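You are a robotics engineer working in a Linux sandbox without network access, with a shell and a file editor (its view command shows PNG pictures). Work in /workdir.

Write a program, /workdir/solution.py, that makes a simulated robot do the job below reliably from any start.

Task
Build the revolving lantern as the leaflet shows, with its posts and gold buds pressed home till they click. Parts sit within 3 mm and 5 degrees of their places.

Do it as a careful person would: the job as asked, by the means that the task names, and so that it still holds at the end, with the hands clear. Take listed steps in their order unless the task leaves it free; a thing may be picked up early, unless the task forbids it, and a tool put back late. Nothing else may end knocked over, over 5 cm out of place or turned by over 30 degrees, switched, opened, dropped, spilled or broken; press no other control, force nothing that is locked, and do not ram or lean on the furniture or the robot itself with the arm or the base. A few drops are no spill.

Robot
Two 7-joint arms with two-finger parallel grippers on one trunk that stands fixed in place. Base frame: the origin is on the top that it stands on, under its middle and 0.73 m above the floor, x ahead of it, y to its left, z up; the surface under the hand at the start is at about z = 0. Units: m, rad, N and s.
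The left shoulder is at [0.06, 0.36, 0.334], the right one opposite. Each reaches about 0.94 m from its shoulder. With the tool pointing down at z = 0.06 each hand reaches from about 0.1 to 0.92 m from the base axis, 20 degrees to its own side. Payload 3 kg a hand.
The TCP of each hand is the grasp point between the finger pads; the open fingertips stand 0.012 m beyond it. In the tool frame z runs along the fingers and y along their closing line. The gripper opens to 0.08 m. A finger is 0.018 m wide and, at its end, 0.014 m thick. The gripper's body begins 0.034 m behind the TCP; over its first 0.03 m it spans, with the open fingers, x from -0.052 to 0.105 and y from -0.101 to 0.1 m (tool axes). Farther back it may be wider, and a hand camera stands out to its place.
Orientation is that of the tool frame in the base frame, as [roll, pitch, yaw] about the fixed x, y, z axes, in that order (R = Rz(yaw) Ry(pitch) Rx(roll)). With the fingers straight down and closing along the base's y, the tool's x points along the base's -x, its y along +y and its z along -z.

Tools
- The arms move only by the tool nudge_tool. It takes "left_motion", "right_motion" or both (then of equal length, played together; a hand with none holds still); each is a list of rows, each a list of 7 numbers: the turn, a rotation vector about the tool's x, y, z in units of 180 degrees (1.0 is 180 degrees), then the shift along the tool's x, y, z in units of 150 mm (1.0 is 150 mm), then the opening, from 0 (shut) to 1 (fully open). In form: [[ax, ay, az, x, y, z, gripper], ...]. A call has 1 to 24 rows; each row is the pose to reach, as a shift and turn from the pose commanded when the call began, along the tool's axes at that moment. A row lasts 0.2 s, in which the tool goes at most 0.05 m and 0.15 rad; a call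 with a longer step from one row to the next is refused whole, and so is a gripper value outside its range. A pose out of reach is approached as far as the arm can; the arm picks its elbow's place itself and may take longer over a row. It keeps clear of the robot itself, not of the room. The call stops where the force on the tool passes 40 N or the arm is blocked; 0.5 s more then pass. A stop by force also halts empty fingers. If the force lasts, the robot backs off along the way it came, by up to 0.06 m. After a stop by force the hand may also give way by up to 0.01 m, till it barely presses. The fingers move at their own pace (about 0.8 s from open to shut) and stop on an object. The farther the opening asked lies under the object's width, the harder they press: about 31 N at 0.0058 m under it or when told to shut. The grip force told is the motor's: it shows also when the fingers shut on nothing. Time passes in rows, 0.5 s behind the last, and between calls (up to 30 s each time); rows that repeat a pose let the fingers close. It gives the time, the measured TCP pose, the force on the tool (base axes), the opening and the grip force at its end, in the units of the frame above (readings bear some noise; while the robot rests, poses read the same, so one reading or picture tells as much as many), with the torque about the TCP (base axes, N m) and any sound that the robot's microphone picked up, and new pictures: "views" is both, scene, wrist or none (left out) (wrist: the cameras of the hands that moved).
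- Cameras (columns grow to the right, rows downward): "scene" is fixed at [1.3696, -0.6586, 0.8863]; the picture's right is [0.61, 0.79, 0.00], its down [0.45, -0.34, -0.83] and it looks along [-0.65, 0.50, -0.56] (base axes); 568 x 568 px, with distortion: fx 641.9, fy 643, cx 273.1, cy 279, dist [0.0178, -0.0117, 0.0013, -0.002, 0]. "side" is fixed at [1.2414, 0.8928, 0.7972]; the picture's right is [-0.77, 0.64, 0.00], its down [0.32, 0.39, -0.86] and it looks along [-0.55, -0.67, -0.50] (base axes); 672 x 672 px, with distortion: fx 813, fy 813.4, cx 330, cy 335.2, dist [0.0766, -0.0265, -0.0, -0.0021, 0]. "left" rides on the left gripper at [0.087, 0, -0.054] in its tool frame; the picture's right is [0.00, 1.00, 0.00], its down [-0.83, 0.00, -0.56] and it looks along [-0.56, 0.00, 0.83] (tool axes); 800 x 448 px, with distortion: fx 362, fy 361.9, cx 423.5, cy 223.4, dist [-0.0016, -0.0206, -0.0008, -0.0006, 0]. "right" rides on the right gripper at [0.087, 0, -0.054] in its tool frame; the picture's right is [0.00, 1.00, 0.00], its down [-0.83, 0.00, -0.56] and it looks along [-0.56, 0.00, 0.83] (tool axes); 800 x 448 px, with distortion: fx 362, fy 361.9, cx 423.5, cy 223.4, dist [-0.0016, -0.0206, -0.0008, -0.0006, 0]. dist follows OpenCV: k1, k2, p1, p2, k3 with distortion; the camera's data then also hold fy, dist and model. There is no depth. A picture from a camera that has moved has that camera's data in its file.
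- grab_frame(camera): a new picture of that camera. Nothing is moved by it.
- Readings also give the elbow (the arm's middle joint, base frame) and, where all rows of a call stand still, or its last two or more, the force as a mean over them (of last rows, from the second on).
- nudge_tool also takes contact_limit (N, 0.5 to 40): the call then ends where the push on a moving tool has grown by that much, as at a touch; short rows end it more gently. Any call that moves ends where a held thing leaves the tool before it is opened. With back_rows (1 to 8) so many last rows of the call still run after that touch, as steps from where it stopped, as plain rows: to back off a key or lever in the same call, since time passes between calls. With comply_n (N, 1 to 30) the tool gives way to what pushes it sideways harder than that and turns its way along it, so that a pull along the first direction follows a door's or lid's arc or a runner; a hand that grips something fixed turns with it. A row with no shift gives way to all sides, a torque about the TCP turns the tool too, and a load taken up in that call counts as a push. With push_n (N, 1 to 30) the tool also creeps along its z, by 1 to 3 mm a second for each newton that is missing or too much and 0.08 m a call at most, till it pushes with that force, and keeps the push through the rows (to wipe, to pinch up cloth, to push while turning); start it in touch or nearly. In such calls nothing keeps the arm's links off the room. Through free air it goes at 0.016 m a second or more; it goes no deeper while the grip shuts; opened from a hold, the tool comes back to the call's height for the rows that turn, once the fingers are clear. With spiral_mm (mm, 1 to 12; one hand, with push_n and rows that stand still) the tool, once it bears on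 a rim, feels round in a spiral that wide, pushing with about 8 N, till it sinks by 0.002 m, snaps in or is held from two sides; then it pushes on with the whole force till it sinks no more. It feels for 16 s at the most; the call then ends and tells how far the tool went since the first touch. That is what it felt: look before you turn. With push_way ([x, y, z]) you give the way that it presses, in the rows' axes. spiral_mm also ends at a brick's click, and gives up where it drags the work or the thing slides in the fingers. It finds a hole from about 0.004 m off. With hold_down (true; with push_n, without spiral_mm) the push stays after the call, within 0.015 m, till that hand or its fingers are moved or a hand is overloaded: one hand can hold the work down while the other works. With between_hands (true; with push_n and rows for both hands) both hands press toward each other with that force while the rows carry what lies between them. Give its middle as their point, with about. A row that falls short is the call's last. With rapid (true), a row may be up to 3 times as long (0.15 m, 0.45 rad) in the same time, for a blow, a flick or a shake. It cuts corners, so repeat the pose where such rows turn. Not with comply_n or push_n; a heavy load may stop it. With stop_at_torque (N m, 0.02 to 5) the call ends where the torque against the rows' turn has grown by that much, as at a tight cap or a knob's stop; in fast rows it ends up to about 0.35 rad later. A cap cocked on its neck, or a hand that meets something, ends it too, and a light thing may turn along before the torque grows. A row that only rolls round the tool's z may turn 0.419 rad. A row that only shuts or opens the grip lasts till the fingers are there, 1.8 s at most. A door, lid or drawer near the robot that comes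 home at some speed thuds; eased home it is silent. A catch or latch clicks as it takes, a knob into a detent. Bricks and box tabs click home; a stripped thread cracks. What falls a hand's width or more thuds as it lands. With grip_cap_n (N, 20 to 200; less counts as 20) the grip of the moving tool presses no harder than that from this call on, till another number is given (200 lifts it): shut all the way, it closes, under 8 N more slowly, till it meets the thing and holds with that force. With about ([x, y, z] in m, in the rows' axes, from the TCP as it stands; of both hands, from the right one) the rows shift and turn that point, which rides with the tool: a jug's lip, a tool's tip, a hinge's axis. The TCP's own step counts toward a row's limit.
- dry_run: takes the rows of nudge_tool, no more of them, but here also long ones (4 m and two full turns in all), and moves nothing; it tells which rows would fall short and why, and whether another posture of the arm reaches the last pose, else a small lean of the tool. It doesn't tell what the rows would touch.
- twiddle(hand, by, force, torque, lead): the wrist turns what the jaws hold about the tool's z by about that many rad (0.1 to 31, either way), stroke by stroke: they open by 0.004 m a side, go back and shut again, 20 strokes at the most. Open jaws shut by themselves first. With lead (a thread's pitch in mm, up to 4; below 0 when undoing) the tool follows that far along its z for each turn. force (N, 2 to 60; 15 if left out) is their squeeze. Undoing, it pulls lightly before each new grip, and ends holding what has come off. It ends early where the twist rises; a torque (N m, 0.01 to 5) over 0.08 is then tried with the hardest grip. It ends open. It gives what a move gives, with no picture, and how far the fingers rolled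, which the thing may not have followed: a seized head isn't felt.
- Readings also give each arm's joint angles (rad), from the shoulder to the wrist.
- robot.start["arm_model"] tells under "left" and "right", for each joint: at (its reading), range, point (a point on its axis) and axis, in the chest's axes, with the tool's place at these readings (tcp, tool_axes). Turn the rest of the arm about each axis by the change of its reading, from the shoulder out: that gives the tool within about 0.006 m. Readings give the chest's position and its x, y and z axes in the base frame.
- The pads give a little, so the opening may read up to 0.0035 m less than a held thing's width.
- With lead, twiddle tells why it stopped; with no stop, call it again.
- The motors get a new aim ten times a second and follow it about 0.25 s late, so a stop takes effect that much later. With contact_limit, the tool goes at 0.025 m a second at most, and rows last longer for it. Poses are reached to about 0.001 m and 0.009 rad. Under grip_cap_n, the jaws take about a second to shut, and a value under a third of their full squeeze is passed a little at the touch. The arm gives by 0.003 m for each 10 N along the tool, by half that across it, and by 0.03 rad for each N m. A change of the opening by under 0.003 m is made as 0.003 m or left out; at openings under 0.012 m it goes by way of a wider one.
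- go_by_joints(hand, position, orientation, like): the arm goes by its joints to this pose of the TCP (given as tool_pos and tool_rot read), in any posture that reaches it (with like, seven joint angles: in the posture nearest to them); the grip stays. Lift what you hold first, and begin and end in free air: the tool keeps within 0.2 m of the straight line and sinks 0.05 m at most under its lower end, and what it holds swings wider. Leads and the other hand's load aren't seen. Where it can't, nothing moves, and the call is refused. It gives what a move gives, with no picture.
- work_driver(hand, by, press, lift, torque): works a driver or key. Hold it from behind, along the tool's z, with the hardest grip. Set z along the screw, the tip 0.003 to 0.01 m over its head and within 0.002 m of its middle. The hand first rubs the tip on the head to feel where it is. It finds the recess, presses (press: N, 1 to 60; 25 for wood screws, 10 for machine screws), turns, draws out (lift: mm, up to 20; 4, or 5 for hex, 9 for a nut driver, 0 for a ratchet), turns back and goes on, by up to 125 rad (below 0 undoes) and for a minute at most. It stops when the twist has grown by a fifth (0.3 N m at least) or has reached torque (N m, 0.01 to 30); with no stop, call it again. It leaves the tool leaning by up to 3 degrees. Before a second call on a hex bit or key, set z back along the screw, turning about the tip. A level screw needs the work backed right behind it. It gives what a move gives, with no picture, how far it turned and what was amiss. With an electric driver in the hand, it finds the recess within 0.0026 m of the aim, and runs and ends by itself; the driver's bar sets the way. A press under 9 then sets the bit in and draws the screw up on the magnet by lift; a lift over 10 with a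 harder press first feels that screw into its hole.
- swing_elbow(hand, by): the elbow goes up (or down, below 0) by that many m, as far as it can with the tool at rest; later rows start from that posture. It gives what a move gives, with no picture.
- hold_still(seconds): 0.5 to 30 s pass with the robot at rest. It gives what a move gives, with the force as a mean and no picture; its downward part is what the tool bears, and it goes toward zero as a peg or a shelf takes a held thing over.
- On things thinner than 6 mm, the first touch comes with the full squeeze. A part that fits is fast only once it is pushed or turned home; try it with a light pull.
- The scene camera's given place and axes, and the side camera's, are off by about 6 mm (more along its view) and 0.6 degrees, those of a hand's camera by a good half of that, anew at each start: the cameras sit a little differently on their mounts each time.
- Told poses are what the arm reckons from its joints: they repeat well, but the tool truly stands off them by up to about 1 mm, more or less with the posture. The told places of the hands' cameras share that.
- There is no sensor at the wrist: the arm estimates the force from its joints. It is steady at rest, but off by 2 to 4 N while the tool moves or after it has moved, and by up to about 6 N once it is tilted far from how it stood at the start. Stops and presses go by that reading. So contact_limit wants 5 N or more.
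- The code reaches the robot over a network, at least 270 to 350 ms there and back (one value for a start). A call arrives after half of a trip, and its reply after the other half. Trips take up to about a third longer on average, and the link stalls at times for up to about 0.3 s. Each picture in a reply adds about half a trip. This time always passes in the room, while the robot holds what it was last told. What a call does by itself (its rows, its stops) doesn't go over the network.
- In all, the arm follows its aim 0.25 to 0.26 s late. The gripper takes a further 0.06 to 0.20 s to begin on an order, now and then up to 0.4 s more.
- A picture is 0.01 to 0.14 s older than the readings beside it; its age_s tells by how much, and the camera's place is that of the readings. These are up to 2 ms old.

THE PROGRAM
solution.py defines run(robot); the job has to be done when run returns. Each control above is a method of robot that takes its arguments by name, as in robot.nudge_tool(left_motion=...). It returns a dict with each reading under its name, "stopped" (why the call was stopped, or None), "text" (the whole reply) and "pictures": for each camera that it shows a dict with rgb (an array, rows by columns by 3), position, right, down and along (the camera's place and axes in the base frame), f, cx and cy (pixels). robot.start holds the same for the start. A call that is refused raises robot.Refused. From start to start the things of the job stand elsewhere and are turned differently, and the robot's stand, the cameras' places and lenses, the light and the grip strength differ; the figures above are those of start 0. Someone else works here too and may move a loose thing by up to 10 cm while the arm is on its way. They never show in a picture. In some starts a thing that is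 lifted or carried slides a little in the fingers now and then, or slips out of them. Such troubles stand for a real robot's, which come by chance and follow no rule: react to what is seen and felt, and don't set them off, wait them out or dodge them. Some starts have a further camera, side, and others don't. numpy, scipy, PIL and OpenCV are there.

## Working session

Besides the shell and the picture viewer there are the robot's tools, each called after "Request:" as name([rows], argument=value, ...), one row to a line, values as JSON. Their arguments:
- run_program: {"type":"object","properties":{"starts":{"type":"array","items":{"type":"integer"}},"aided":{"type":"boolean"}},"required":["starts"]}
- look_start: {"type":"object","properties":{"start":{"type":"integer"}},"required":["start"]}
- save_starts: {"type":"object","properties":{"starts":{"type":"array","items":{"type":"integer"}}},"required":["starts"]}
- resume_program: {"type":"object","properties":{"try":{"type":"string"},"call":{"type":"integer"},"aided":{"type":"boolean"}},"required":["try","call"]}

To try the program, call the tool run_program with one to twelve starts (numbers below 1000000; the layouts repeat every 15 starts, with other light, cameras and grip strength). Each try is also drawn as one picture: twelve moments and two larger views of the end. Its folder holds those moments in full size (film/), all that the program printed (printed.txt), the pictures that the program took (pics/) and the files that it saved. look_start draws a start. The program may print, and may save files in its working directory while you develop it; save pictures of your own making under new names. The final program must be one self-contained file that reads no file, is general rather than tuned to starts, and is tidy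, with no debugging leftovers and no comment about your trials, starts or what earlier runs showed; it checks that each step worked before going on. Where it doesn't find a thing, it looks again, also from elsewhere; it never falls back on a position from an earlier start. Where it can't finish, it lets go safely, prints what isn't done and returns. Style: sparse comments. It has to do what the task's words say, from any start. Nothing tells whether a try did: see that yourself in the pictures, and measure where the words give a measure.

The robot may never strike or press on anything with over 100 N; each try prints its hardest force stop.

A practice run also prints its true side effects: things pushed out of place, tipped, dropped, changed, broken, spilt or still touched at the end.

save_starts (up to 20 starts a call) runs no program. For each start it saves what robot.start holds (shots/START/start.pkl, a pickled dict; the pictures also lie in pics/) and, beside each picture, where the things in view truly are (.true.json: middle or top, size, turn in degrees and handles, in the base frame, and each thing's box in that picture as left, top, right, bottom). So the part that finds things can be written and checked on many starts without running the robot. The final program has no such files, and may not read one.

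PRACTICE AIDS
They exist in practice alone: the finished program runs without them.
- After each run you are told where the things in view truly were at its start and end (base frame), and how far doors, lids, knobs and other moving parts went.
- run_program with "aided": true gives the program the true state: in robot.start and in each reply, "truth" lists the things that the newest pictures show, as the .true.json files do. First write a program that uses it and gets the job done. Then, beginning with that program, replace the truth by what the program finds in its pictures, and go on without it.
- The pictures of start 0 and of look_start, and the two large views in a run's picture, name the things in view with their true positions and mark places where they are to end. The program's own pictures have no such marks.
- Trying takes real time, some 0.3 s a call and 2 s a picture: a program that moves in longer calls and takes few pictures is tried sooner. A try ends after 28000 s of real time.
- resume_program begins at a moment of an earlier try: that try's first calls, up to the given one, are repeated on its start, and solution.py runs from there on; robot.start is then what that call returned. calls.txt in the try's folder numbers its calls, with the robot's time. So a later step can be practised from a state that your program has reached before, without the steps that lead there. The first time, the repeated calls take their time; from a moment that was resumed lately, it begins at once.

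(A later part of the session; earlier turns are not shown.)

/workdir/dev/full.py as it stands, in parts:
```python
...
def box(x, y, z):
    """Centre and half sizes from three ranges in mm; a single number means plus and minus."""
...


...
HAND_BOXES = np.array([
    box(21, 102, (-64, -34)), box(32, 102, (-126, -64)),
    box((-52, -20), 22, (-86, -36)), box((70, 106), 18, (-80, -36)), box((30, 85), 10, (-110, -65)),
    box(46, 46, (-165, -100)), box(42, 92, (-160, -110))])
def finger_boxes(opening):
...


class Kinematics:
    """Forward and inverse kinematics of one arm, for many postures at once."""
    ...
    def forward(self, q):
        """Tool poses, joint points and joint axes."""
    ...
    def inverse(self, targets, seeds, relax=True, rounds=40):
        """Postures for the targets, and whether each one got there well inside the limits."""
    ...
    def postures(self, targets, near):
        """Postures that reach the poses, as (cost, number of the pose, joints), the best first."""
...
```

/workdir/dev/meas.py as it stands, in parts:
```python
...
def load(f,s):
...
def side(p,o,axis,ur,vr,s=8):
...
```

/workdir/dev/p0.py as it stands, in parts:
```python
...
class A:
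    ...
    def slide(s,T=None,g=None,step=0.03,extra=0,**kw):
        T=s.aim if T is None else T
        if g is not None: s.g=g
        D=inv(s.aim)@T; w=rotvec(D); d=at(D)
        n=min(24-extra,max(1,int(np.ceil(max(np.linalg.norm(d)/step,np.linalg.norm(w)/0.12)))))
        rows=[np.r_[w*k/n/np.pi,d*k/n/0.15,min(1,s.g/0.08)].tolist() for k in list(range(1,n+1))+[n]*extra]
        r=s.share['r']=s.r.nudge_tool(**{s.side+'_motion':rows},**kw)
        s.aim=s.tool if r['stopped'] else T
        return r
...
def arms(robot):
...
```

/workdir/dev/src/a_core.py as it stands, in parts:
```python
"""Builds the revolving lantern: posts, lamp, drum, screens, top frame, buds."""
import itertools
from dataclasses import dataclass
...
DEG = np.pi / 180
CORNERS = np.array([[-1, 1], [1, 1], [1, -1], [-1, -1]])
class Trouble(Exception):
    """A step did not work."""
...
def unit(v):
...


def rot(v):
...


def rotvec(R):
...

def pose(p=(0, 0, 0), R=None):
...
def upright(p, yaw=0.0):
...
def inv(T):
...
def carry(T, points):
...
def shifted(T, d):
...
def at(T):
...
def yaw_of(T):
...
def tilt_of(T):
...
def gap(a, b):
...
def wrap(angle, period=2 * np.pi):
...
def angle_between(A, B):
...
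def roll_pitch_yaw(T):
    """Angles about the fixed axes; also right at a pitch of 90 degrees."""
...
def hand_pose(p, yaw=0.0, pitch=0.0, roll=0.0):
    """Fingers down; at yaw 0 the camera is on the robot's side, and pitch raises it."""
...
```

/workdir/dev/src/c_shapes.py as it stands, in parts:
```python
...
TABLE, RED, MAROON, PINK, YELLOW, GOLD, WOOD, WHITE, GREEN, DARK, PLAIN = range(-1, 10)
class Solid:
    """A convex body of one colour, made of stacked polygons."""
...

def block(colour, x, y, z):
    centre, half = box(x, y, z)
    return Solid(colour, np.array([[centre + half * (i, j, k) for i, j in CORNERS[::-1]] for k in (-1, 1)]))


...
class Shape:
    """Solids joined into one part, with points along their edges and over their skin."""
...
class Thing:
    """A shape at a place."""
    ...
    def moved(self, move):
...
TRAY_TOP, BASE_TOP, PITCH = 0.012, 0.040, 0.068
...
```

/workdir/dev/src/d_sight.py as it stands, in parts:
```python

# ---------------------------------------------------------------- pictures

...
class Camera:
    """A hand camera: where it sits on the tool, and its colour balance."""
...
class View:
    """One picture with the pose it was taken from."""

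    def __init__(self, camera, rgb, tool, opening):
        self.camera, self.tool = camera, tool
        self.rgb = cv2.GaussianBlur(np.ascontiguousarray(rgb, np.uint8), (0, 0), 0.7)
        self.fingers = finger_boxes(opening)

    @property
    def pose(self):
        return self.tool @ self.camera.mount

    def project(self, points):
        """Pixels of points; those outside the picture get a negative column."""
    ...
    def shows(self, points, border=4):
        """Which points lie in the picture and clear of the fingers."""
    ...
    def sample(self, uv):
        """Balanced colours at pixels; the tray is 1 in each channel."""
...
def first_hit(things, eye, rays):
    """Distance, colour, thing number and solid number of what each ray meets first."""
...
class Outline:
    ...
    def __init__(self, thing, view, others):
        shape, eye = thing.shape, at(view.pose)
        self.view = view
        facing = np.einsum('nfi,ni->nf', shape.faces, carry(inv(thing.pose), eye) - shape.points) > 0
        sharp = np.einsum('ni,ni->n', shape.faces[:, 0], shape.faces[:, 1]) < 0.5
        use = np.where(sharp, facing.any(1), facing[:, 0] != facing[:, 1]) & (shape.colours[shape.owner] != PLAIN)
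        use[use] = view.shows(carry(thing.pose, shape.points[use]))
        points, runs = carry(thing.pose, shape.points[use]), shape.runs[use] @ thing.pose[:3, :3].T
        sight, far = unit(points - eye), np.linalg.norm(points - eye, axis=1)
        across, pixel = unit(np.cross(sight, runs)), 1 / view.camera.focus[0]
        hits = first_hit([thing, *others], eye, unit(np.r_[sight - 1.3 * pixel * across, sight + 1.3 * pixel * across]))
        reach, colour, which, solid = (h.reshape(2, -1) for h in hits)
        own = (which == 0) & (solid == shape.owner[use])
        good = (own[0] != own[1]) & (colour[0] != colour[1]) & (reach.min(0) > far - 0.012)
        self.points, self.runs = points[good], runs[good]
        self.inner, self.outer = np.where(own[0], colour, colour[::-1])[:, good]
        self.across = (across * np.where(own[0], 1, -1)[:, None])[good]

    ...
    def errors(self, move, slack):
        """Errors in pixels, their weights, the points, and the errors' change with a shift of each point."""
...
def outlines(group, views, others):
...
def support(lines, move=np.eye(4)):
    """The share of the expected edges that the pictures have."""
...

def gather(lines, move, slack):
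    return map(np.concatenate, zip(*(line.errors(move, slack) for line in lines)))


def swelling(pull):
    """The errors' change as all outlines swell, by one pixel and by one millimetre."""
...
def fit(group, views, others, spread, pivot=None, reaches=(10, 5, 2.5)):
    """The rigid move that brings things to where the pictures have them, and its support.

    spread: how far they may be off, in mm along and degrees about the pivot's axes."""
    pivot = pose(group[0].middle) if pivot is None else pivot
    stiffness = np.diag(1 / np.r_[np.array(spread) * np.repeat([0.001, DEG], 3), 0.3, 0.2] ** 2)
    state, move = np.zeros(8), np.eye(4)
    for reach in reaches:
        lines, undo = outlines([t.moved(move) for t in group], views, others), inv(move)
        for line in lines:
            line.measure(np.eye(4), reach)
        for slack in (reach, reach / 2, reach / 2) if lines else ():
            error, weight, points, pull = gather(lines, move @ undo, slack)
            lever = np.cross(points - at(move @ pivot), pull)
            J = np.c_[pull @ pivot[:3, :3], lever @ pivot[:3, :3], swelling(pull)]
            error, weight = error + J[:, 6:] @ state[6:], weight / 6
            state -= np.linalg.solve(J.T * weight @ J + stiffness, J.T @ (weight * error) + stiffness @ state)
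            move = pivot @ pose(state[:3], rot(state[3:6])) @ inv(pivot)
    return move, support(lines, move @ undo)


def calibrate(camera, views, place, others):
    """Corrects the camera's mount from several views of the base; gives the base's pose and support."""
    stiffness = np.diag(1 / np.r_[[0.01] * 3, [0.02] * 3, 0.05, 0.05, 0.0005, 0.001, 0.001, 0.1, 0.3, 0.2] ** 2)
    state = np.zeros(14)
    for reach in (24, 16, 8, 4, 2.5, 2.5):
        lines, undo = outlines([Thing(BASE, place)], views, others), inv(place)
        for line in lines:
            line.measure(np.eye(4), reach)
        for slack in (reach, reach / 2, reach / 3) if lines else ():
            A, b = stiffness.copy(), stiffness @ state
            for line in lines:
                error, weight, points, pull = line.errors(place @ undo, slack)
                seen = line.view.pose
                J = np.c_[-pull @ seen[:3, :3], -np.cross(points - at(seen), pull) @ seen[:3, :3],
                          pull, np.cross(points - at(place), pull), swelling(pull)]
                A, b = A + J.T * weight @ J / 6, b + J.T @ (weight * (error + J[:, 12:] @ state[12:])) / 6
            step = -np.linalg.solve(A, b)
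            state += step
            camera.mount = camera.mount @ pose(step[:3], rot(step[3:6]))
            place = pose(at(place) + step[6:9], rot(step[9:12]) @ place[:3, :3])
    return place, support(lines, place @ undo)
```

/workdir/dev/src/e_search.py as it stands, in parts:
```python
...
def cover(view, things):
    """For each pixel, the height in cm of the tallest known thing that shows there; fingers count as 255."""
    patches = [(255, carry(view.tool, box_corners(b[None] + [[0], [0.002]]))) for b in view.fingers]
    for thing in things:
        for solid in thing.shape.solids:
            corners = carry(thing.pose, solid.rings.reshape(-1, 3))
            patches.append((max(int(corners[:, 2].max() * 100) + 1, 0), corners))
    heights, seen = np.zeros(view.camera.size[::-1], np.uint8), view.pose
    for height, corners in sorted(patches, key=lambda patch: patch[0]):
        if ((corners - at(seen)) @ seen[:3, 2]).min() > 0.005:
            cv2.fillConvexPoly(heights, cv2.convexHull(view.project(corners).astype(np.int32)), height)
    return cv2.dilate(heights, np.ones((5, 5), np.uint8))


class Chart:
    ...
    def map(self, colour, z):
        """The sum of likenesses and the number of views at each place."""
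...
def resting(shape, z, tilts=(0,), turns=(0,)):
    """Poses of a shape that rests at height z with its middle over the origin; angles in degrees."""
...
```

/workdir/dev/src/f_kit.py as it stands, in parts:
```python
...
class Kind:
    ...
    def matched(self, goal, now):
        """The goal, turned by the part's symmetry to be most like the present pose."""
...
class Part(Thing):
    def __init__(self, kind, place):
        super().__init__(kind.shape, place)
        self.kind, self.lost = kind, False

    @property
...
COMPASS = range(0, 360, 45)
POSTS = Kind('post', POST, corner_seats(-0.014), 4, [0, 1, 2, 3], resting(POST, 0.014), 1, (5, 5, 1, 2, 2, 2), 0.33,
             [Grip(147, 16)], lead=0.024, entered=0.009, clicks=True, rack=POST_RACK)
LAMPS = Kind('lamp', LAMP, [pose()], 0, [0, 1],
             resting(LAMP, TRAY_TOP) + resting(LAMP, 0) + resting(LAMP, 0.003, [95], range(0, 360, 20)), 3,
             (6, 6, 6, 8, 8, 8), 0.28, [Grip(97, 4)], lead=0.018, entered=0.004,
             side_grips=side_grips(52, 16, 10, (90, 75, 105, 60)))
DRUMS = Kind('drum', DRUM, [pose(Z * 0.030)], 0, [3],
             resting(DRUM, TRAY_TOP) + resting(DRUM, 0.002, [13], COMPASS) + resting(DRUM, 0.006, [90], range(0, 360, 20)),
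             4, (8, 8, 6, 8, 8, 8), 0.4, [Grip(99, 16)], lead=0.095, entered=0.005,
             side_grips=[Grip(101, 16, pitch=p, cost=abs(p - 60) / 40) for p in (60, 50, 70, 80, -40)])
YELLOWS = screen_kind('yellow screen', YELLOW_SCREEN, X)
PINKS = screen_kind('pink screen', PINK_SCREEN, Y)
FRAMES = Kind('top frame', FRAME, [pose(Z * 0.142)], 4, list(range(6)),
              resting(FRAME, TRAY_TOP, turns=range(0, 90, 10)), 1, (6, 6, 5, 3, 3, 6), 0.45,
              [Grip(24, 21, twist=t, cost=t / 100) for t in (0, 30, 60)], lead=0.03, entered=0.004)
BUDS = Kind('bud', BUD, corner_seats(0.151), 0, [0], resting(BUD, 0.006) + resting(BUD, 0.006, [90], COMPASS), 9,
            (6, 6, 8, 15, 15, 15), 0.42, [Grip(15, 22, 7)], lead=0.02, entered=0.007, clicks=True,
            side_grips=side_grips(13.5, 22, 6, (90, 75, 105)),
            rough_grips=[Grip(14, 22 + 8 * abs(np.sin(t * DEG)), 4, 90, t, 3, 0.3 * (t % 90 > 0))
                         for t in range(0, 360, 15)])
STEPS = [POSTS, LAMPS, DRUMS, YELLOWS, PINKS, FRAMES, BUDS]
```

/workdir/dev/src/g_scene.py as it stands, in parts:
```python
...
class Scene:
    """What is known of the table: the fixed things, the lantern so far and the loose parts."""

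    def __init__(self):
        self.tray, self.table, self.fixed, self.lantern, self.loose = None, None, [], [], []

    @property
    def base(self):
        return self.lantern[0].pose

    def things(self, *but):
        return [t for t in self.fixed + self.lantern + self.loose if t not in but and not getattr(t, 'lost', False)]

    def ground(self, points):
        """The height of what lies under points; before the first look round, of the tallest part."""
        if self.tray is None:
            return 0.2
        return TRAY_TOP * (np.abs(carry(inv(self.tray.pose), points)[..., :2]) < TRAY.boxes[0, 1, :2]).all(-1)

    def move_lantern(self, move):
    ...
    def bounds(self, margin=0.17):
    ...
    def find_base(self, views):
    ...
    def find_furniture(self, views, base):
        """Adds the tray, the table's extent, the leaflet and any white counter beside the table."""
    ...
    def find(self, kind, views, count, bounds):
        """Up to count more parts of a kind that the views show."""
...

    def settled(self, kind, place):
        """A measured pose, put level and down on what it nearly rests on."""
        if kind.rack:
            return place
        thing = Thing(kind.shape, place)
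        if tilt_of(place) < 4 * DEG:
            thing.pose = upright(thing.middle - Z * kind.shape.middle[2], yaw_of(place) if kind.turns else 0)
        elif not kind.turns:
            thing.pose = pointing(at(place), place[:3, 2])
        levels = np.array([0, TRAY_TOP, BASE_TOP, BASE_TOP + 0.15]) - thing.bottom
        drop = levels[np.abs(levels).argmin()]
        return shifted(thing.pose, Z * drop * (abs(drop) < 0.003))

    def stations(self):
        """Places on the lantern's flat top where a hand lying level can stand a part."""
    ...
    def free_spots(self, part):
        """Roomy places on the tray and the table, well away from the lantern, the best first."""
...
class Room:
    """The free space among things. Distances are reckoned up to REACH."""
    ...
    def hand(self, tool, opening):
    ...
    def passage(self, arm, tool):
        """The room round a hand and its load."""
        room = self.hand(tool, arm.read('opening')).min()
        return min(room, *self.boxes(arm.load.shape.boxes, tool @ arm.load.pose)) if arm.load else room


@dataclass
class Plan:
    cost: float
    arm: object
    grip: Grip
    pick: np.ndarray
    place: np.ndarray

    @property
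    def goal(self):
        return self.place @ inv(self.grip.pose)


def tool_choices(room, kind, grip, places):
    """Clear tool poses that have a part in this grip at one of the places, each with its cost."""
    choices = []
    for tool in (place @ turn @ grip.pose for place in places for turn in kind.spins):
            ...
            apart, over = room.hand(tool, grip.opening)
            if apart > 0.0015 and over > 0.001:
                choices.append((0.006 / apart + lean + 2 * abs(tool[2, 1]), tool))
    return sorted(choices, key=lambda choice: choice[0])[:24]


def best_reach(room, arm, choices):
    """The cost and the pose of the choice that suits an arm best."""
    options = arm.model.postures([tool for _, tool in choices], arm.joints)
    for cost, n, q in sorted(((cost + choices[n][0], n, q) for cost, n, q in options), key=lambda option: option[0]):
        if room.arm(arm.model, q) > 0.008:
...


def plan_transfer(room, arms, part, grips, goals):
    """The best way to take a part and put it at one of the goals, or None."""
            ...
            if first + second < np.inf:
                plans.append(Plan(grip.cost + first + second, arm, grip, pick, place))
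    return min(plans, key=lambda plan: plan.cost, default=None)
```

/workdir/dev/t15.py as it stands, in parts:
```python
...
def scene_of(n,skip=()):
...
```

```bash
cd /workdir/dev && python - <<'E'
p='src/c_shapes.py'; s=open(p).read()
s=s.replace('''def block(colour, x, y, z):
    centre, half = box(x, y, z)
    return Solid(colour, np.array([[centre + half * (i, j, k) for i, j in CORNERS[::-1]] for k in (-1, 1)]))
''','''def brick(colour, centre, half):
    return Solid(colour, np.array([[centre + half * (i, j, k) for i, j in CORNERS[::-1]] for k in (-1, 1)]))


def block(colour, x, y, z):
    return brick(colour, *box(x, y, z))
''')
open(p,'w').write(s)
p='src/d_sight.py'; s=open(p).read()
s=s.replace('''    """One picture with the pose it was taken from."""

    def __init__(self, camera, rgb, tool, opening):
        self.camera, self.tool = camera, tool
''','''    """One picture with the pose it was taken from, and what stood in its way."""

    def __init__(self, camera, rgb, tool, opening, blockers=()):
        self.camera, self.tool, self.blockers = camera, tool, blockers
''')
s=s.replace('''        hits = first_hit([thing, *others], eye, unit(np.r_[sight - 1.3 * pixel * across, sight + 1.3 * pixel * across]))
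''','''        rays = unit(np.r_[sight - 1.3 * pixel * across, sight + 1.3 * pixel * across])
        hits = first_hit([thing, *others, *view.blockers], eye, rays)
''')
open(p,'w').write(s)
p='src/e_search.py'; s=open(p).read()
s=s.replace("    for thing in things:\n        for solid in thing.shape.solids:","    for thing in (*things, *view.blockers):\n        for solid in thing.shape.solids:")
open(p,'w').write(s)
p='src/f_kit.py'; s=open(p).read()
s=s.replace("        self.kind, self.lost = kind, False\n","        self.kind = kind\n")
open(p,'w').write(s)
p='src/g_scene.py'; s=open(p).read()
s=s.replace(" if t not in but and not getattr(t, 'lost', False)]"," if t not in but]")
s=s.replace('''    def ground(self, points):''','''    def parts(self, kind):
        return [part for part in self.loose if part.kind is kind]

    def missing(self, kind):
        return len(kind.seats) - sum(thing.shape is kind.shape for thing in self.lantern + self.loose)

    def ground(self, points):''')
s=s.replace('''        room = self.hand(tool, arm.read('opening')).min()
''','''        room = self.hand(tool, arm.read('opening')).min()
''')
s=s.replace('''    arm: object
    grip: Grip
''','''    arm: object
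    part: Part
    grip: Grip
''')
s=s.replace("Plan(grip.cost + first + second, arm, grip, pick, place)","Plan(grip.cost + first + second, arm, part, grip, pick, place)")
s=s.replace('''    return min(plans, key=lambda plan: plan.cost, default=None)''','''    return cheapest(plans)''')
s=s.replace('''def tool_choices(''','''def cheapest(plans):
    return min(filter(None, plans), key=lambda plan: plan.cost, default=None)


def tool_choices(''')
s=s.replace('''            if apart > 0.0015 and over > 0.001:
''','''            if lean > 5 * DEG and apart > 0.0015:
                apart = min(apart, room.hand(tool @ HOVER, grip.opening)[0])
            if apart > 0.0015 and over > 0.001:
''')
s=s.replace('''@dataclass
class Plan:''','''HOVER = pose(-0.06 * Z)


@dataclass
class Plan:''')
s=s.replace('''    options = arm.model.postures([tool for _, tool in choices], arm.joints)
''','''    choices = [choice for choice in choices if arm.sign * at(choice[1])[1] > -0.3]
    options = arm.model.postures([tool for _, tool in choices], arm.joints) if choices else []
''')
open(p,'w').write(s)
E
cat > src/h_arm.py <<'E'


# ---------------------------------------------------------------- the arms

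class Link:
    """The robot's controls, with the newest readings and the number of clicks heard."""

    def __init__(self, robot):
        self.robot, self.readings, self.clicks = robot, robot.start, 0

    def call(self, control, **arguments):
        try:
            self.readings = getattr(self.robot, control)(**arguments)
        except self.robot.Refused as refusal:
            raise Trouble(f'{control} was refused: {refusal}') from None
        self.clicks += bool(re.search('heard:.*(snap|click)', self.readings['text']))
        return self.readings


class Arm:
    """One arm, with the pose and opening that it was last told and the part that it holds (in the tool's frame)."""

    def __init__(self, link, side):
        start = link.readings
        self.link, self.side, self.sign = link, side, 1 if side == 'left' else -1
        chest = pose(start['chest position'], np.array(start['chest axes']).T)
        self.model = Kinematics(start['arm_model'][side], chest)
        self.aim, self.opening, self.load = self.tool, 0.08, None
        self.camera = Camera(start['pictures'][side], self.tool)
        self.told_mount = self.camera.mount

    def read(self, name):
        return self.link.readings[f'{self.side}_{name}']

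    @property
    def tool(self):
        return pose(self.read('tool_pos'), Rotation.from_euler('xyz', self.read('tool_rot')).as_matrix())

    @property
    def joints(self):
        return np.array(self.read('joint angles'))

    @property
    def held(self):
        return Part(self.load.kind, self.aim @ self.load.pose)

    @property
    def body(self):
        boxes = np.r_[HAND_BOXES, finger_boxes(self.read('opening'))]
        return Thing(Shape([brick(PLAIN, *b) for b in boxes], spacing=0.015, skin=0.02), self.tool)

    def row(self, turn=(0, 0, 0), shift=(0, 0, 0)):
        return np.r_[np.divide(turn, np.pi), np.divide(shift, 0.15), min(self.opening / 0.08, 1)].tolist()

    def view(self, picture, blockers):
        tool = pose(self.read('tool_pos'), Camera(picture, np.eye(4)).mount @ inv(self.told_mount))
        return View(self.camera, picture['rgb'], tool, self.read('opening'), blockers)

    def check_load(self):
        if self.load and self.read('opening') < 0.0015:
            raise Trouble(f'the {self.load.kind.name} is no longer in the fingers')

    def slide(self, target, step=0.035, limit=None, rest=0):
        """Moves in a straight line; with a limit, only till it touches. Tells whether it got there."""
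        start, move = self.aim, inv(self.aim) @ target
        turn, shift = rotvec(move), at(move)
        count = int(np.clip(np.ceil(max(np.linalg.norm(shift) / step, np.linalg.norm(turn) / 0.1)), 1, 24 - rest))
        shares = np.minimum(np.arange(1, count + rest + 1) / count, 1)
        options = {'contact_limit': limit} if limit else {}
        reply = self.link.call('nudge_tool', **{self.side + '_motion': [self.row(s * turn, s * shift) for s in shares]},
                               **options)
        self.aim = target
        if reply['stopped']:
            share = carry(inv(start), at(self.tool)) @ shift / max(shift @ shift, 1e-12)
            on_line = start @ pose(share * shift, rot(np.clip(share, 0, 1) * turn))
            self.aim = on_line if limit else self.tool
        self.check_load()
        if reply['stopped'] and not limit:
            raise Trouble(f'the {self.side} arm was stopped: {reply["stopped"]}')
        return not reply['stopped']

    def grip(self, opening):
        self.opening = opening
        self.link.call('nudge_tool', **{self.side + '_motion': [self.row()]})

    def jump(self, target, q):
        reply = self.link.call('go_by_joints', hand=self.side, position=at(target).tolist(),
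                               orientation=[float(angle) for angle in roll_pitch_yaw(target)], like=q.tolist())
        self.aim = self.tool if reply['stopped'] else target
        self.check_load()
        if reply['stopped']:
            raise Trouble(f'the {self.side} arm was stopped: {reply["stopped"]}')

    def follow(self, room, target):
        """Whether a short straight move to the target is clear."""
        move = inv(self.aim) @ target
        if np.linalg.norm(at(move)) > 0.15 or angle_between(self.aim, target) > 0.3:
            return False
        ends = min(room.passage(self, self.aim), room.passage(self, target), 0.015)
        between = (self.aim @ pose(s * at(move), rot(s * rotvec(move))) for s in np.linspace(0.1, 0.9, 9))
        reached = self.model.inverse(target[None], [self.joints], relax=False)[1][0]
        return reached and all(room.passage(self, tool) > ends - 0.001 for tool in between)

    def route(self, room, target):
        """A pose to rise to, and the postures and poses of a clear joint move from there to over the target."""
        for _, _, q in self.model.postures([target], self.joints):
            if room.arm(self.model, q) < 0.005:
                continue
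            for level in np.arange(min(at(self.aim)[2], at(target)[2]), 0.55, 0.025):
                ends = np.array([shifted(T, Z * max(level - at(T)[2], 0)) for T in (self.aim, target)])
                (first, last), good = self.model.inverse(ends, [self.joints, q])
                if not good[1] or min(room.passage(self, T) for T in ends) < 0.02:
                    continue
                line = np.linspace(first, last, 25)
                tools = self.model.forward(line)[0]
                if room.arm(self.model, line) > 0.015 and all(room.passage(self, T) > 0.02 for T in tools):
                    legs = min(int(np.abs(last - first)[:6].max() / 1.1) + 1, 4)
                    return ends[0], [(tools[k], line[k]) for k in range(24 // legs, 24, 24 // legs)] + [(ends[1], last)]
        raise Trouble(f'the {self.side} arm has no clear way')

    def travel(self, room, target):
        if not self.follow(room, target):
            raised, legs = self.route(room, target)
            if at(raised)[2] > at(self.aim)[2] + 0.001:
                self.slide(raised)
            for tool, q in legs:
                self.jump(tool, q)
        if not np.allclose(self.aim, target, atol=2e-4):
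            self.slide(target)
E
sed -i 's/^import itertools$/import itertools\nimport re/' src/a_core.py
cat > src/i_job.py <<'E'


# ---------------------------------------------------------------- the job

ATTEMPTS = 7
PECKS = np.array([(0, 0), (0, 0), (1, 0), (-1, 0), (0, 1), (0, -1), (1.4, 1.4), (-1.4, -1.4), (1.4, -1.4), (-1.4, 1.4)])
SEARCH_ORDER = [FRAMES, DRUMS, POSTS, YELLOWS, PINKS, LAMPS, BUDS]


def gaze(point, height, yaw, pitch, roll=0):
    """The tool pose at a height from which its camera faces a point; angles in degrees."""
    tool = hand_pose(Z * height, yaw * DEG, pitch * DEG, roll * DEG)
    eye, sight = carry(tool, (0.087, 0, -0.054)), tool[:3, :3] @ (-0.5, 0, 0.866)
    return shifted(tool, point - eye - sight * (point[2] - eye[2]) / sight[2])


class Job:
    def __init__(self, robot):
        self.link, self.scene = Link(robot), Scene()
        self.arms = [Arm(self.link, side) for side in ('left', 'right')]
        self.origin = None  # the tool's pose where its load was taken
        self.clue = None    # where a part went missing

    # -------- moving and looking

    def other(self, arm):
        return self.arms[arm is self.arms[0]]

    def room(self, arm):
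        return Room(self.scene, self.scene.things() + [self.other(arm).body])

    def park(self, arm):
        arm.travel(self.room(arm), hand_pose((0.42, arm.sign * 0.56, 0.38)))

    def go(self, arm, target):
        """Travels to a pose, with the other arm out of the way."""
        other = self.other(arm)
        reach = min(other.sign * (at(other.aim) - carry(target, -d * Z))[1] for d in (0, 0.25))
        if reach < 0.24:
            self.park(other)
        arm.travel(self.room(arm), target)

    def watch(self, arm, target):
        """Places the other hand where it sees the lantern while this one works at the target."""
        other = self.other(arm)
        post = gaze(at(self.scene.base) + Z * 0.11, 0.29, -other.sign * 118, -20)
        beyond = max(other.sign * (carry(T, -d * Z) - at(post))[1] for d in (0, 0.25) for T in (target, arm.aim))
        post = shifted(post, Y * other.sign * max(beyond + 0.245, 0))
        if gap(at(post), at(other.aim)) > 0.04 or angle_between(post, other.aim) > 0.1:
            other.travel(self.room(other), post)

    def look(self, *arms):
        reply = self.link.call('nudge_tool', **{arm.side + '_motion': [arm.row()] for arm in arms}, views='wrist')
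        for arm in arms:
            arm.check_load()
        return [arm.view(reply['pictures'][arm.side], [self.other(arm).body]) for arm in arms]

    def tour(self, arm, poses):
        """Views from those of the poses that the arm gets to."""
        views = []
        arm.grip(0.08)
        for tool in poses:
            try:
                self.go(arm, tool)
            except Trouble:
                continue
            views += self.look(arm)
        return views

    def sweep(self, yaw, pitch, x, ys):
        return [view for arm in self.arms for view in self.tour(
            arm, [hand_pose((x, arm.sign * y + 0.02, 0.33), -arm.sign * yaw * DEG, pitch * DEG) for y in ys])]

    # -------- finding

    def survey(self):
        """Looks over the table, calibrates both cameras on the base, and finds everything."""
        views = self.sweep(0, 30, 0.51, (0.08, 0.28, 0.48))
        base = self.scene.find_base(views)
        if base is None:
            views += self.sweep(180, 12, 0.5, (0.08, 0.28, 0.48))
            base = self.scene.find_base(views)
        if base is None:
            raise Trouble('the base is not to be seen')
        bases = []
        for arm in self.arms[::-1]:
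            turns = [(0, 5, 0), (45, 10, 20), (90, 30, -10), (135, 10, -20), (180, 25, 0)]
            poses = [gaze(at(base), 0.26, -arm.sign * yaw, pitch, -arm.sign * roll) for yaw, pitch, roll in turns]
            poses += [hand_pose((0.45, arm.sign * y + 0.04, 0.31), -arm.sign * np.pi, 12 * DEG) for y in (0.24, 0.46)]
            views += self.tour(arm, poses)
            own = [view for view in views if view.camera is arm.camera]
            balance(arm.camera, own, base)
            place, share = calibrate(arm.camera, own, base, ())
            if share < 0.5:
                raise Trouble(f'the {arm.side} camera does not make out the base')
            bases.append(place)
        self.scene.find_furniture(views, bases[0])
        self.scene.gather(SEARCH_ORDER, views, self.scene.bounds())
        if any(self.scene.missing(kind) for kind in STEPS):
            self.search(SEARCH_ORDER)

    def search(self, kinds):
        """Looks for missing parts: round the place where one was last, then all over the table."""
        scene, clue, views = self.scene, self.clue, []
        self.clue = None
        if clue is not None:
            arm = self.arms[int(clue[1] < 0)]
            spot = np.r_[clue[:2], 0.03]
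            views = self.tour(arm, [gaze(spot, 0.31, -arm.sign * yaw, 15) for yaw in (-60, 0, 60, 120, 180)])
            low, high = scene.bounds()
            scene.gather(kinds, views, (np.maximum(low, clue[:2] - 0.2), np.minimum(high, clue[:2] + 0.2)))
        for yaw, pitch, x in ((0, 30, 0.56), (180, 20, 0.48), (90, 25, 0.42)):
            if any(scene.missing(kind) for kind in kinds):
                views += self.sweep(yaw, pitch, x, (0.06, 0.2, 0.34, 0.48))
                scene.gather(kinds, views, scene.bounds())

    def lose(self, part, why):
        self.clue = part.middle
        if part in self.scene.loose:
            self.scene.loose.remove(part)
        raise Trouble(f'the {part.kind.name} {why}')

    def track_part(self, part, views):
        move, share = refit([part], views, self.scene.things(part), part.kind.nearby)
        if min(share, support(outlines([part.moved(move)], views[-1:], self.scene.things(part)))) < 0.7 * part.kind.least:
            self.lose(part, 'is not where it was')
        part.pose = self.scene.settled(part.kind, move @ part.pose)

    def track_load(self, arm, views):
        arm.aim = views[0].tool
        held = arm.held
        move, share = refit([held], views, self.scene.things(), (1, 0.4, 1.5, 0.4, 0.8, 1), arm.aim)
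        if share > 0.15:
            arm.load.pose = inv(arm.aim) @ move @ held.pose

    def track_lantern(self, views, others):
        scene = self.scene
        others = others + scene.fixed + scene.loose
        move, share = refit(scene.lantern, views, others, (2, 2, 0.3, 0.02, 0.02, 1), scene.base)
        if share < 0.25:
            raise Trouble('the lantern is not where it was')
        scene.move_lantern(move)

    # -------- handling

    def take(self, plan):
        """Looks at the part twice, grips it, lifts it and sees how it sits in the fingers."""
        arm, part, grip, scene = plan.arm, plan.part, plan.grip, self.scene
        room = self.room(arm)
        arm.grip(grip.opening)
        asides = (shifted(plan.pick @ pose((0, y, -0.09)), Z * z) for z in np.arange(0, 0.4, 0.03) for y in (0.07, -0.07))
        aside = next((tool for tool in asides if room.passage(arm, tool) > 0.022), plan.pick @ HOVER)
        views, pick = [], plan.pick
        for outlook in (inv(pick) @ aside, HOVER):
            self.go(arm, pick @ outlook)
            views += self.look(arm)
            self.track_part(part, views)
            pick = part.kind.matched(part.pose, pick @ inv(grip.pose)) @ grip.pose
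        if Room(scene, scene.things(part)).hand(pick, grip.opening).min() < 0.0005:
            raise Trouble(f'there is no room round the {part.kind.name}')
        arm.aim = views[-1].tool
        arm.slide(pick @ pose(-0.035 * Z))
        arm.slide(pick, step=0.005, limit=8)
        if np.linalg.norm(at(arm.tool) - at(pick)) > 0.003:
            arm.slide(pick @ HOVER)
            raise Trouble(f'the fingers met something at the {part.kind.name}')
        off = at(inv(arm.tool) @ pick) * (1, 0, 1)
        arm.grip(0)
        if not max(grip.width - 0.009, 0.0015) < arm.read('opening') < grip.width + 0.004:
            arm.grip(grip.opening)
            arm.slide(pick @ HOVER)
            self.lose(part, 'was not caught')
        scene.loose.remove(part)
        arm.load, self.origin = Part(part.kind, pose(off) @ inv(grip.pose)), pick
        arm.slide(shifted(pick, Z * 0.025), step=0.008)
        arm.slide(shifted(pick, Z * max(part.kind.lead, 0.06)))
        self.track_load(arm, self.look(arm))

    def let_go(self, arm, opening):
        """Opens the fingers and draws them back; gives the part as it was left."""
        part = Part(arm.load.kind, arm.tool @ arm.load.pose)
        arm.load = None
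        self.scene.loose.append(part)
        arm.grip(opening)
        arm.slide(arm.aim @ HOVER, step=0.012)
        return part

    def set_down(self, arm, tool, opening):
        arm.slide(shifted(tool, Z * 0.012))
        arm.slide(shifted(tool, -Z * 0.008), step=0.002, limit=6)
        part = self.let_go(arm, opening)
        part.pose = self.scene.settled(part.kind, part.pose)

    def shift(self, plan):
        """Moves a part to another resting place."""
        arm, tool = plan.arm, plan.place
        self.take(plan)
        self.go(arm, shifted(tool, Z * 0.04))
        if tilt_of(plan.goal) < DEG:
            self.track_load(arm, self.look(arm))
            true = plan.part.kind.matched(plan.goal, arm.held.pose) @ inv(arm.load.pose)
            if self.room(arm).hand(true, plan.grip.opening).min() > 0.001:
                tool = true
        self.set_down(arm, tool, plan.grip.opening)

    def line_up(self, arm, seat, height):
        """Brings the load to a height over its seat, by both cameras; gives the tool's pose when seated."""
        for _ in range(3):
            views = self.look(arm, self.other(arm))
            self.track_lantern(views, [arm.held])
            self.track_load(arm, views)
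            goal = arm.load.kind.matched(self.scene.base @ seat, arm.held.pose)
            off = at(arm.held.pose) - at(goal) - Z * height
            tool = goal @ inv(arm.load.pose)
            arm.slide(shifted(tool, Z * height))
            if np.linalg.norm(off * (1, 1, 0.2)) < 0.0012:
                break
        return tool

    def enter(self, arm, seat):
        """Lowers the load till it has found its way in; gives the tool's pose when seated."""
        kind = arm.load.kind
        for peck in PECKS:
            tool = self.line_up(arm, seat, kind.lead)
            tool = shifted(tool, self.scene.base[:3, :2] @ peck * 0.0013)
            arm.slide(shifted(tool, Z * kind.lead))
            arm.slide(shifted(tool, Z * (0.003 if kind.clicks else -0.005)), step=0.003, limit=7)
            if at(arm.tool)[2] - at(tool)[2] < kind.entered:
                return tool
            arm.slide(shifted(tool, Z * kind.lead), step=0.015)
        raise Trouble(f'the {kind.name} does not go in')

    def press_home(self, arm, tool, clicks):
        for depth in (0.009, 0.016, 0.02):
            if self.link.clicks > clicks:
                return
            arm.slide(shifted(tool, -Z * depth), step=0.003, limit=32, rest=2)
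            arm.slide(shifted(tool, Z * (at(arm.tool) - at(tool))[2]), step=0.005)
        if self.link.clicks == clicks:
            raise Trouble(f'the {arm.load.kind.name} does not click')

    def insert(self, plan, seat):
        """Takes a part, puts it in its seat and checks that it sits there."""
        arm, kind, scene = plan.arm, plan.part.kind, self.scene
        self.take(plan)
        self.watch(arm, plan.place)
        self.go(arm, shifted(plan.place, Z * (kind.lead + 0.012)))
        clicks = self.link.clicks
        tool = self.enter(arm, seat)
        if kind.clicks:
            self.press_home(arm, tool, clicks)
        part = self.let_go(arm, plan.grip.opening)
        goal = kind.matched(scene.base @ seat, part.pose)
        if not kind.clicks:
            views = self.look(arm, self.other(arm))
            self.track_lantern(views, [part])
            move, share = refit([part], views, scene.things(part), (3, 3, 3, 3, 3, 3))
            part.pose = move @ part.pose
            goal = kind.matched(scene.base @ seat, part.pose)
            if share < 0.5 * kind.least:
                self.lose(part, 'is not in its place')
            if np.linalg.norm(part.middle - Thing(kind.shape, goal).middle) > 0.003 or angle_between(goal, part.pose) > 5 * DEG:
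                raise Trouble(f'the {kind.name} does not sit right')
        scene.loose.remove(part)
        scene.lantern.append(Thing(kind.shape, goal))

    def free_hands(self):
        """After a trouble: puts back what is held, or notes where it was lost."""
        for arm in self.arms:
            try:
                if arm.load:
                    arm.check_load()
                    self.go(arm, shifted(self.origin, Z * 0.04))
                    self.set_down(arm, self.origin, arm.read('opening') + 0.016)
            except Trouble as trouble:
                print(f'Could not put it back: {trouble}.')
            if arm.load and arm.read('opening') < 0.0015:
                self.clue, arm.load = arm.held.middle, None

    # -------- planning

    def plan(self, part, grips, goals, things=None):
        things = self.scene.things(part) if things is None else things
        return plan_transfer(Room(self.scene, things), self.arms, part, grips, goals)

    def plan_insert(self, part, seat, things=None):
        return self.plan(part, [*part.kind.grips, *part.kind.side_grips], [self.scene.base @ seat], things)

    def plan_shift(self, part):
        """A way to stand a part up or, failing that, to bring it to a free spot as it lies."""
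        kind, spots = part.kind, self.scene.free_spots(part)
        if part.stands:
            return self.plan(part, kind.grips, [upright(spot) for spot in spots])
        lying = resting(kind.shape, 0, [tilt_of(part.pose) / DEG], COMPASS)
        return (self.plan(part, kind.side_grips, [upright(spot) for spot in spots])
                or self.plan(part, kind.side_grips, self.scene.stations())
                or self.plan(part, [*kind.side_grips, *kind.rough_grips], [shifted(p, spots[0]) for p in lying]))

    def persist(self, kind, step):
        """Repeats a step for a kind of part till it reports that it is done."""
        for _ in range(ATTEMPTS):
            try:
                if self.clue is not None or not self.scene.parts(kind):
                    self.search([kind])
                if step():
                    return
            except Trouble as trouble:
                print(f'Trying again: {trouble}.')
                self.free_hands()
        raise Trouble(f'the {kind.name} could not be placed')

    def install(self, kind, seat):
        parts = self.scene.parts(kind)
        plan = cheapest(self.plan_insert(part, seat) for part in parts)
        if plan:
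            self.insert(plan, seat)
            return True
        plan = cheapest(self.plan_shift(part) for part in parts)
        if not plan:
            raise Trouble(f'no {kind.name} is within reach')
        self.shift(plan)

    def make_reachable(self, kind):
        """Moves one part that could not be taken once the steps before its own are done; tells if there is none."""
        scene, earlier = self.scene, STEPS[:STEPS.index(kind)]
        built = [Thing(k.shape, scene.base @ seat) for k in earlier for seat in k.seats]
        for part in scene.parts(kind):
            things = scene.things(part, *(p for p in scene.loose if p.kind in earlier)) + built
            plan = not any(self.plan_insert(part, seat, things) for seat in kind.seats) and self.plan_shift(part)
            if plan:
                self.shift(plan)
                return False
        return True

    def build(self):
        self.survey()
        for kind in (BUDS, LAMPS):
            self.persist(kind, lambda: self.make_reachable(kind))
        for kind in STEPS:
            for seat in kind.seats:
                self.persist(kind, lambda: self.install(kind, seat))

    def withdraw(self):
        self.free_hands()
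        for arm in self.arms:
            try:
                self.park(arm)
            except Trouble as trouble:
                print(f'Could not withdraw: {trouble}.')


def run(robot):
    job = Job(robot)
    try:
        job.build()
        print('The lantern is built.')
    except Trouble as trouble:
        left = [(len(k.seats) - sum(t.shape is k.shape for t in job.scene.lantern), k.name) for k in STEPS]
        print(f'Stopped: {trouble}. Not placed:', ', '.join(f'{n} x {name}' for n, name in left if n))
    job.withdraw()
E
python - <<'E'
p='src/d_sight.py'; s=open(p).read()
s=s.replace('''def calibrate(camera''','''def refit(group, views, others, spread, pivot=None):
    """The better of a fit that looks close by and one that looks farther."""
    fits = (fit(group, views, others, spread, pivot, reaches) for reaches in ((8, 4, 2.5), (24, 12, 5, 2.5)))
    return max(fits, key=lambda result: result[1])


def balance(camera, views, base):
    """Sets the camera's colour balance by the tray round the base."""
    line = np.linspace(-0.12, 0.12, 25)
    ring = carry(base, [(x, y, TRAY_TOP - BASE_TOP) for x in line for y in line if max(abs(x), abs(y)) > 0.105])
    colours = [view.sample(view.project(ring)[None])[0, view.shows(ring)] for view in views]
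    camera.tray = camera.tray * np.median(np.concatenate(colours), 0)


def calibrate(camera''')
s=s.replace("def gather(lines, move, slack):\n    return map(np.concatenate, zip(*(line.errors(move, slack) for line in lines)))\n\n\n","")
s=s.replace("error, weight, points, pull = gather(lines, move @ undo, slack)","error, weight, points, pull = map(np.concatenate, zip(*(line.errors(move @ undo, slack) for line in lines)))")
open(p,'w').write(s)
p='src/g_scene.py'; s=open(p).read()
s=s.replace('''    def settled(self''','''    def gather(self, kinds, views, bounds):
        """Adds the missing parts that the views show, with the racks that they stand in."""
        for kind in filter(self.missing, kinds):
            found = self.find(kind, views, self.missing(kind), bounds)
            self.loose += found
            self.fixed += [Thing(kind.rack, upright(at(p.pose), yaw_of(p.pose))) for p in found if kind.rack]

    def settled(self''')
open(p,'w').write(s)
p='src/f_kit.py'; s=open(p).read()
s=s.replace('''    @property
    def spins(self):''','''    @property
    def nearby(self):
        return np.minimum(self.spread, (4, 4, 1, 8, 8, 8))

    @property
    def spins(self):''')
open(p,'w').write(s)
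E
cat > t17.py <<'E'
# offline planner test
from t15 import *
class FL:
    def __init__(s,st): s.start=st
def job_of(n):
    sc,V,by,st=scene_of(n); st=pickle.load(open('/workdir/shots/%d/start.pkl'%n,'rb'))
    j=Job(FL(st)); j.scene=sc; return j
def show(p): return 'None' if not p else '%s %.1f pick(%s y%.0f l%.0f) place(y%.0f l%.0f z%.0f)'%(p.arm.side[0],p.cost,np.round(at(p.pick)*1e3)[:2].astype(int),wrap(np.arctan2(-p.pick[0,1],p.pick[1,1]))/DEG,180-tilt_of(p.pick)/DEG,wrap(np.arctan2(-p.place[0,1],p.place[1,1]))/DEG,180-tilt_of(p.place)/DEG,at(p.place)[2]*1e3)
if __name__=='__main__':
  for n in map(int,sys.argv[1:]):
    j=job_of(n); sc=j.scene; t0=time.time(); print('== layout',n)
    def shift(plan):
        print('  shift',plan.part.kind.name,show(plan),np.round(at(plan.goal)*1e3)); plan.part.pose=sc.settled(plan.part.kind,plan.goal)
    def insert(plan,seat):
        if plan.part.kind in (BUDS,LAMPS,DRUMS,FRAMES) or n==1: print('  ins',plan.part.kind.name,show(plan))
        sc.loose.remove(plan.part); sc.lantern.append(Thing(plan.part.shape,sc.base@seat))
    j.shift,j.insert=shift,insert; j.survey=lambda:None; j.free_hands=lambda:None
    try: j.build()
    except Trouble as t: print('FAIL',t)
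    print('  t %.1f'%(time.time()-t0))
E
python t17.py 1 0 3
```

```text
== layout 1
  shift bud l 2.3 pick([593 108] y-14 l1) place(y0 l1 z26) [601. 380.  23.]
  ins post r 2.8 pick([ 550 -320] y91 l0) place(y90 l0 z173)
  ins post r 3.1 pick([ 550 -155] y93 l0) place(y90 l0 z173)
  ins post r 2.1 pick([ 550 -210] y90 l0) place(y90 l0 z173)
  ins post r 1.5 pick([ 550 -265] y0 l0) place(y90 l0 z173)
  ins lamp r 2.0 pick([613 -76] y0 l0) place(y90 l0 z137)
  ins drum l 1.7 pick([454 211] y-75 l0) place(y-75 l0 z169)
  ins yellow screen r 3.4 pick([ 410 -205] y-0 l2) place(y90 l0 z173)
  ins yellow screen r 3.9 pick([ 410 -315] y0 l2) place(y90 l0 z173)
  ins pink screen r 3.2 pick([ 410 -150] y0 l2) place(y0 l0 z173)
  ins pink screen l 3.5 pick([ 411 -260] y-0 l3) place(y0 l0 z173)
  ins top frame l 1.9 pick([420 385] y0 l0) place(y-90 l0 z206)
  ins bud l 5.1 pick([573 302] y117 l1) place(y105 l90 z204)
  ins bud l 4.8 pick([530 453] y50 l0) place(y45 l90 z204)
  ins bud l 6.4 pick([601 394] y-90 l1) place(y-90 l90 z204)
Trying again: no bud is within reach.
Trying again: no bud is within reach.
Trying again: no bud is within reach.
Trying again: no bud is within reach.
Trying again: no bud is within reach.
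Trying again: no bud is within reach.
Trying again: no bud is within reach.
FAIL the bud could not be placed
  t 18.0
== layout 0
  shift bud l 2.1 pick([471  82] y-91 l2) place(y-45 l2 z27) [410. 185.  23.]
  shift bud l 2.2 pick([424 111] y-164 l3) place(y0 l3 z27) [376. 255.  23.]
  shift bud l 3.1 pick([652 222] y-0 l1) place(y15 l1 z26) [611. 185.  23.]
Trying again: no lamp is within reach.
Trying again: no lamp is within reach.
Trying again: no lamp is within reach.
Trying again: no lamp is within reach.
Trying again: no lamp is within reach.
Trying again: no lamp is within reach.
Trying again: no lamp is within reach.
FAIL the lamp could not be placed
  t 20.3
== layout 3
  shift bud l 2.2 pick([596 106] y-11 l2) place(y0 l2 z26) [600. 451.  23.]
  shift bud l 2.5 pick([550 223] y-154 l1) place(y-135 l1 z26) [531. 266.  23.]
  shift lamp r 3.1 pick([ 402 -467] y-93 l5) place(y-45 l5 z19) [ 361. -385.   20.]
  shift lamp r 3.2 pick([ 398 -422] y135 l5) place(y90 l5 z19) [ 400. -369.   20.]
  shift lamp r 2.8 pick([ 400 -421] y90 l5) place(y90 l5 z19) [ 400. -369.   20.]
  shift lamp r 2.8 pick([ 400 -421] y90 l5) place(y90 l5 z19) [ 400. -369.   20.]
  shift lamp r 2.8 pick([ 400 -421] y90 l5) place(y90 l5 z19) [ 400. -369.   20.]
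  shift lamp r 2.8 pick([ 400 -421] y90 l5) place(y90 l5 z19) [ 400. -369.   20.]
  shift lamp r 2.8 pick([ 400 -421] y90 l5) place(y90 l5 z19) [ 400. -369.   20.]
FAIL the lamp could not be placed
  t 28.3
```

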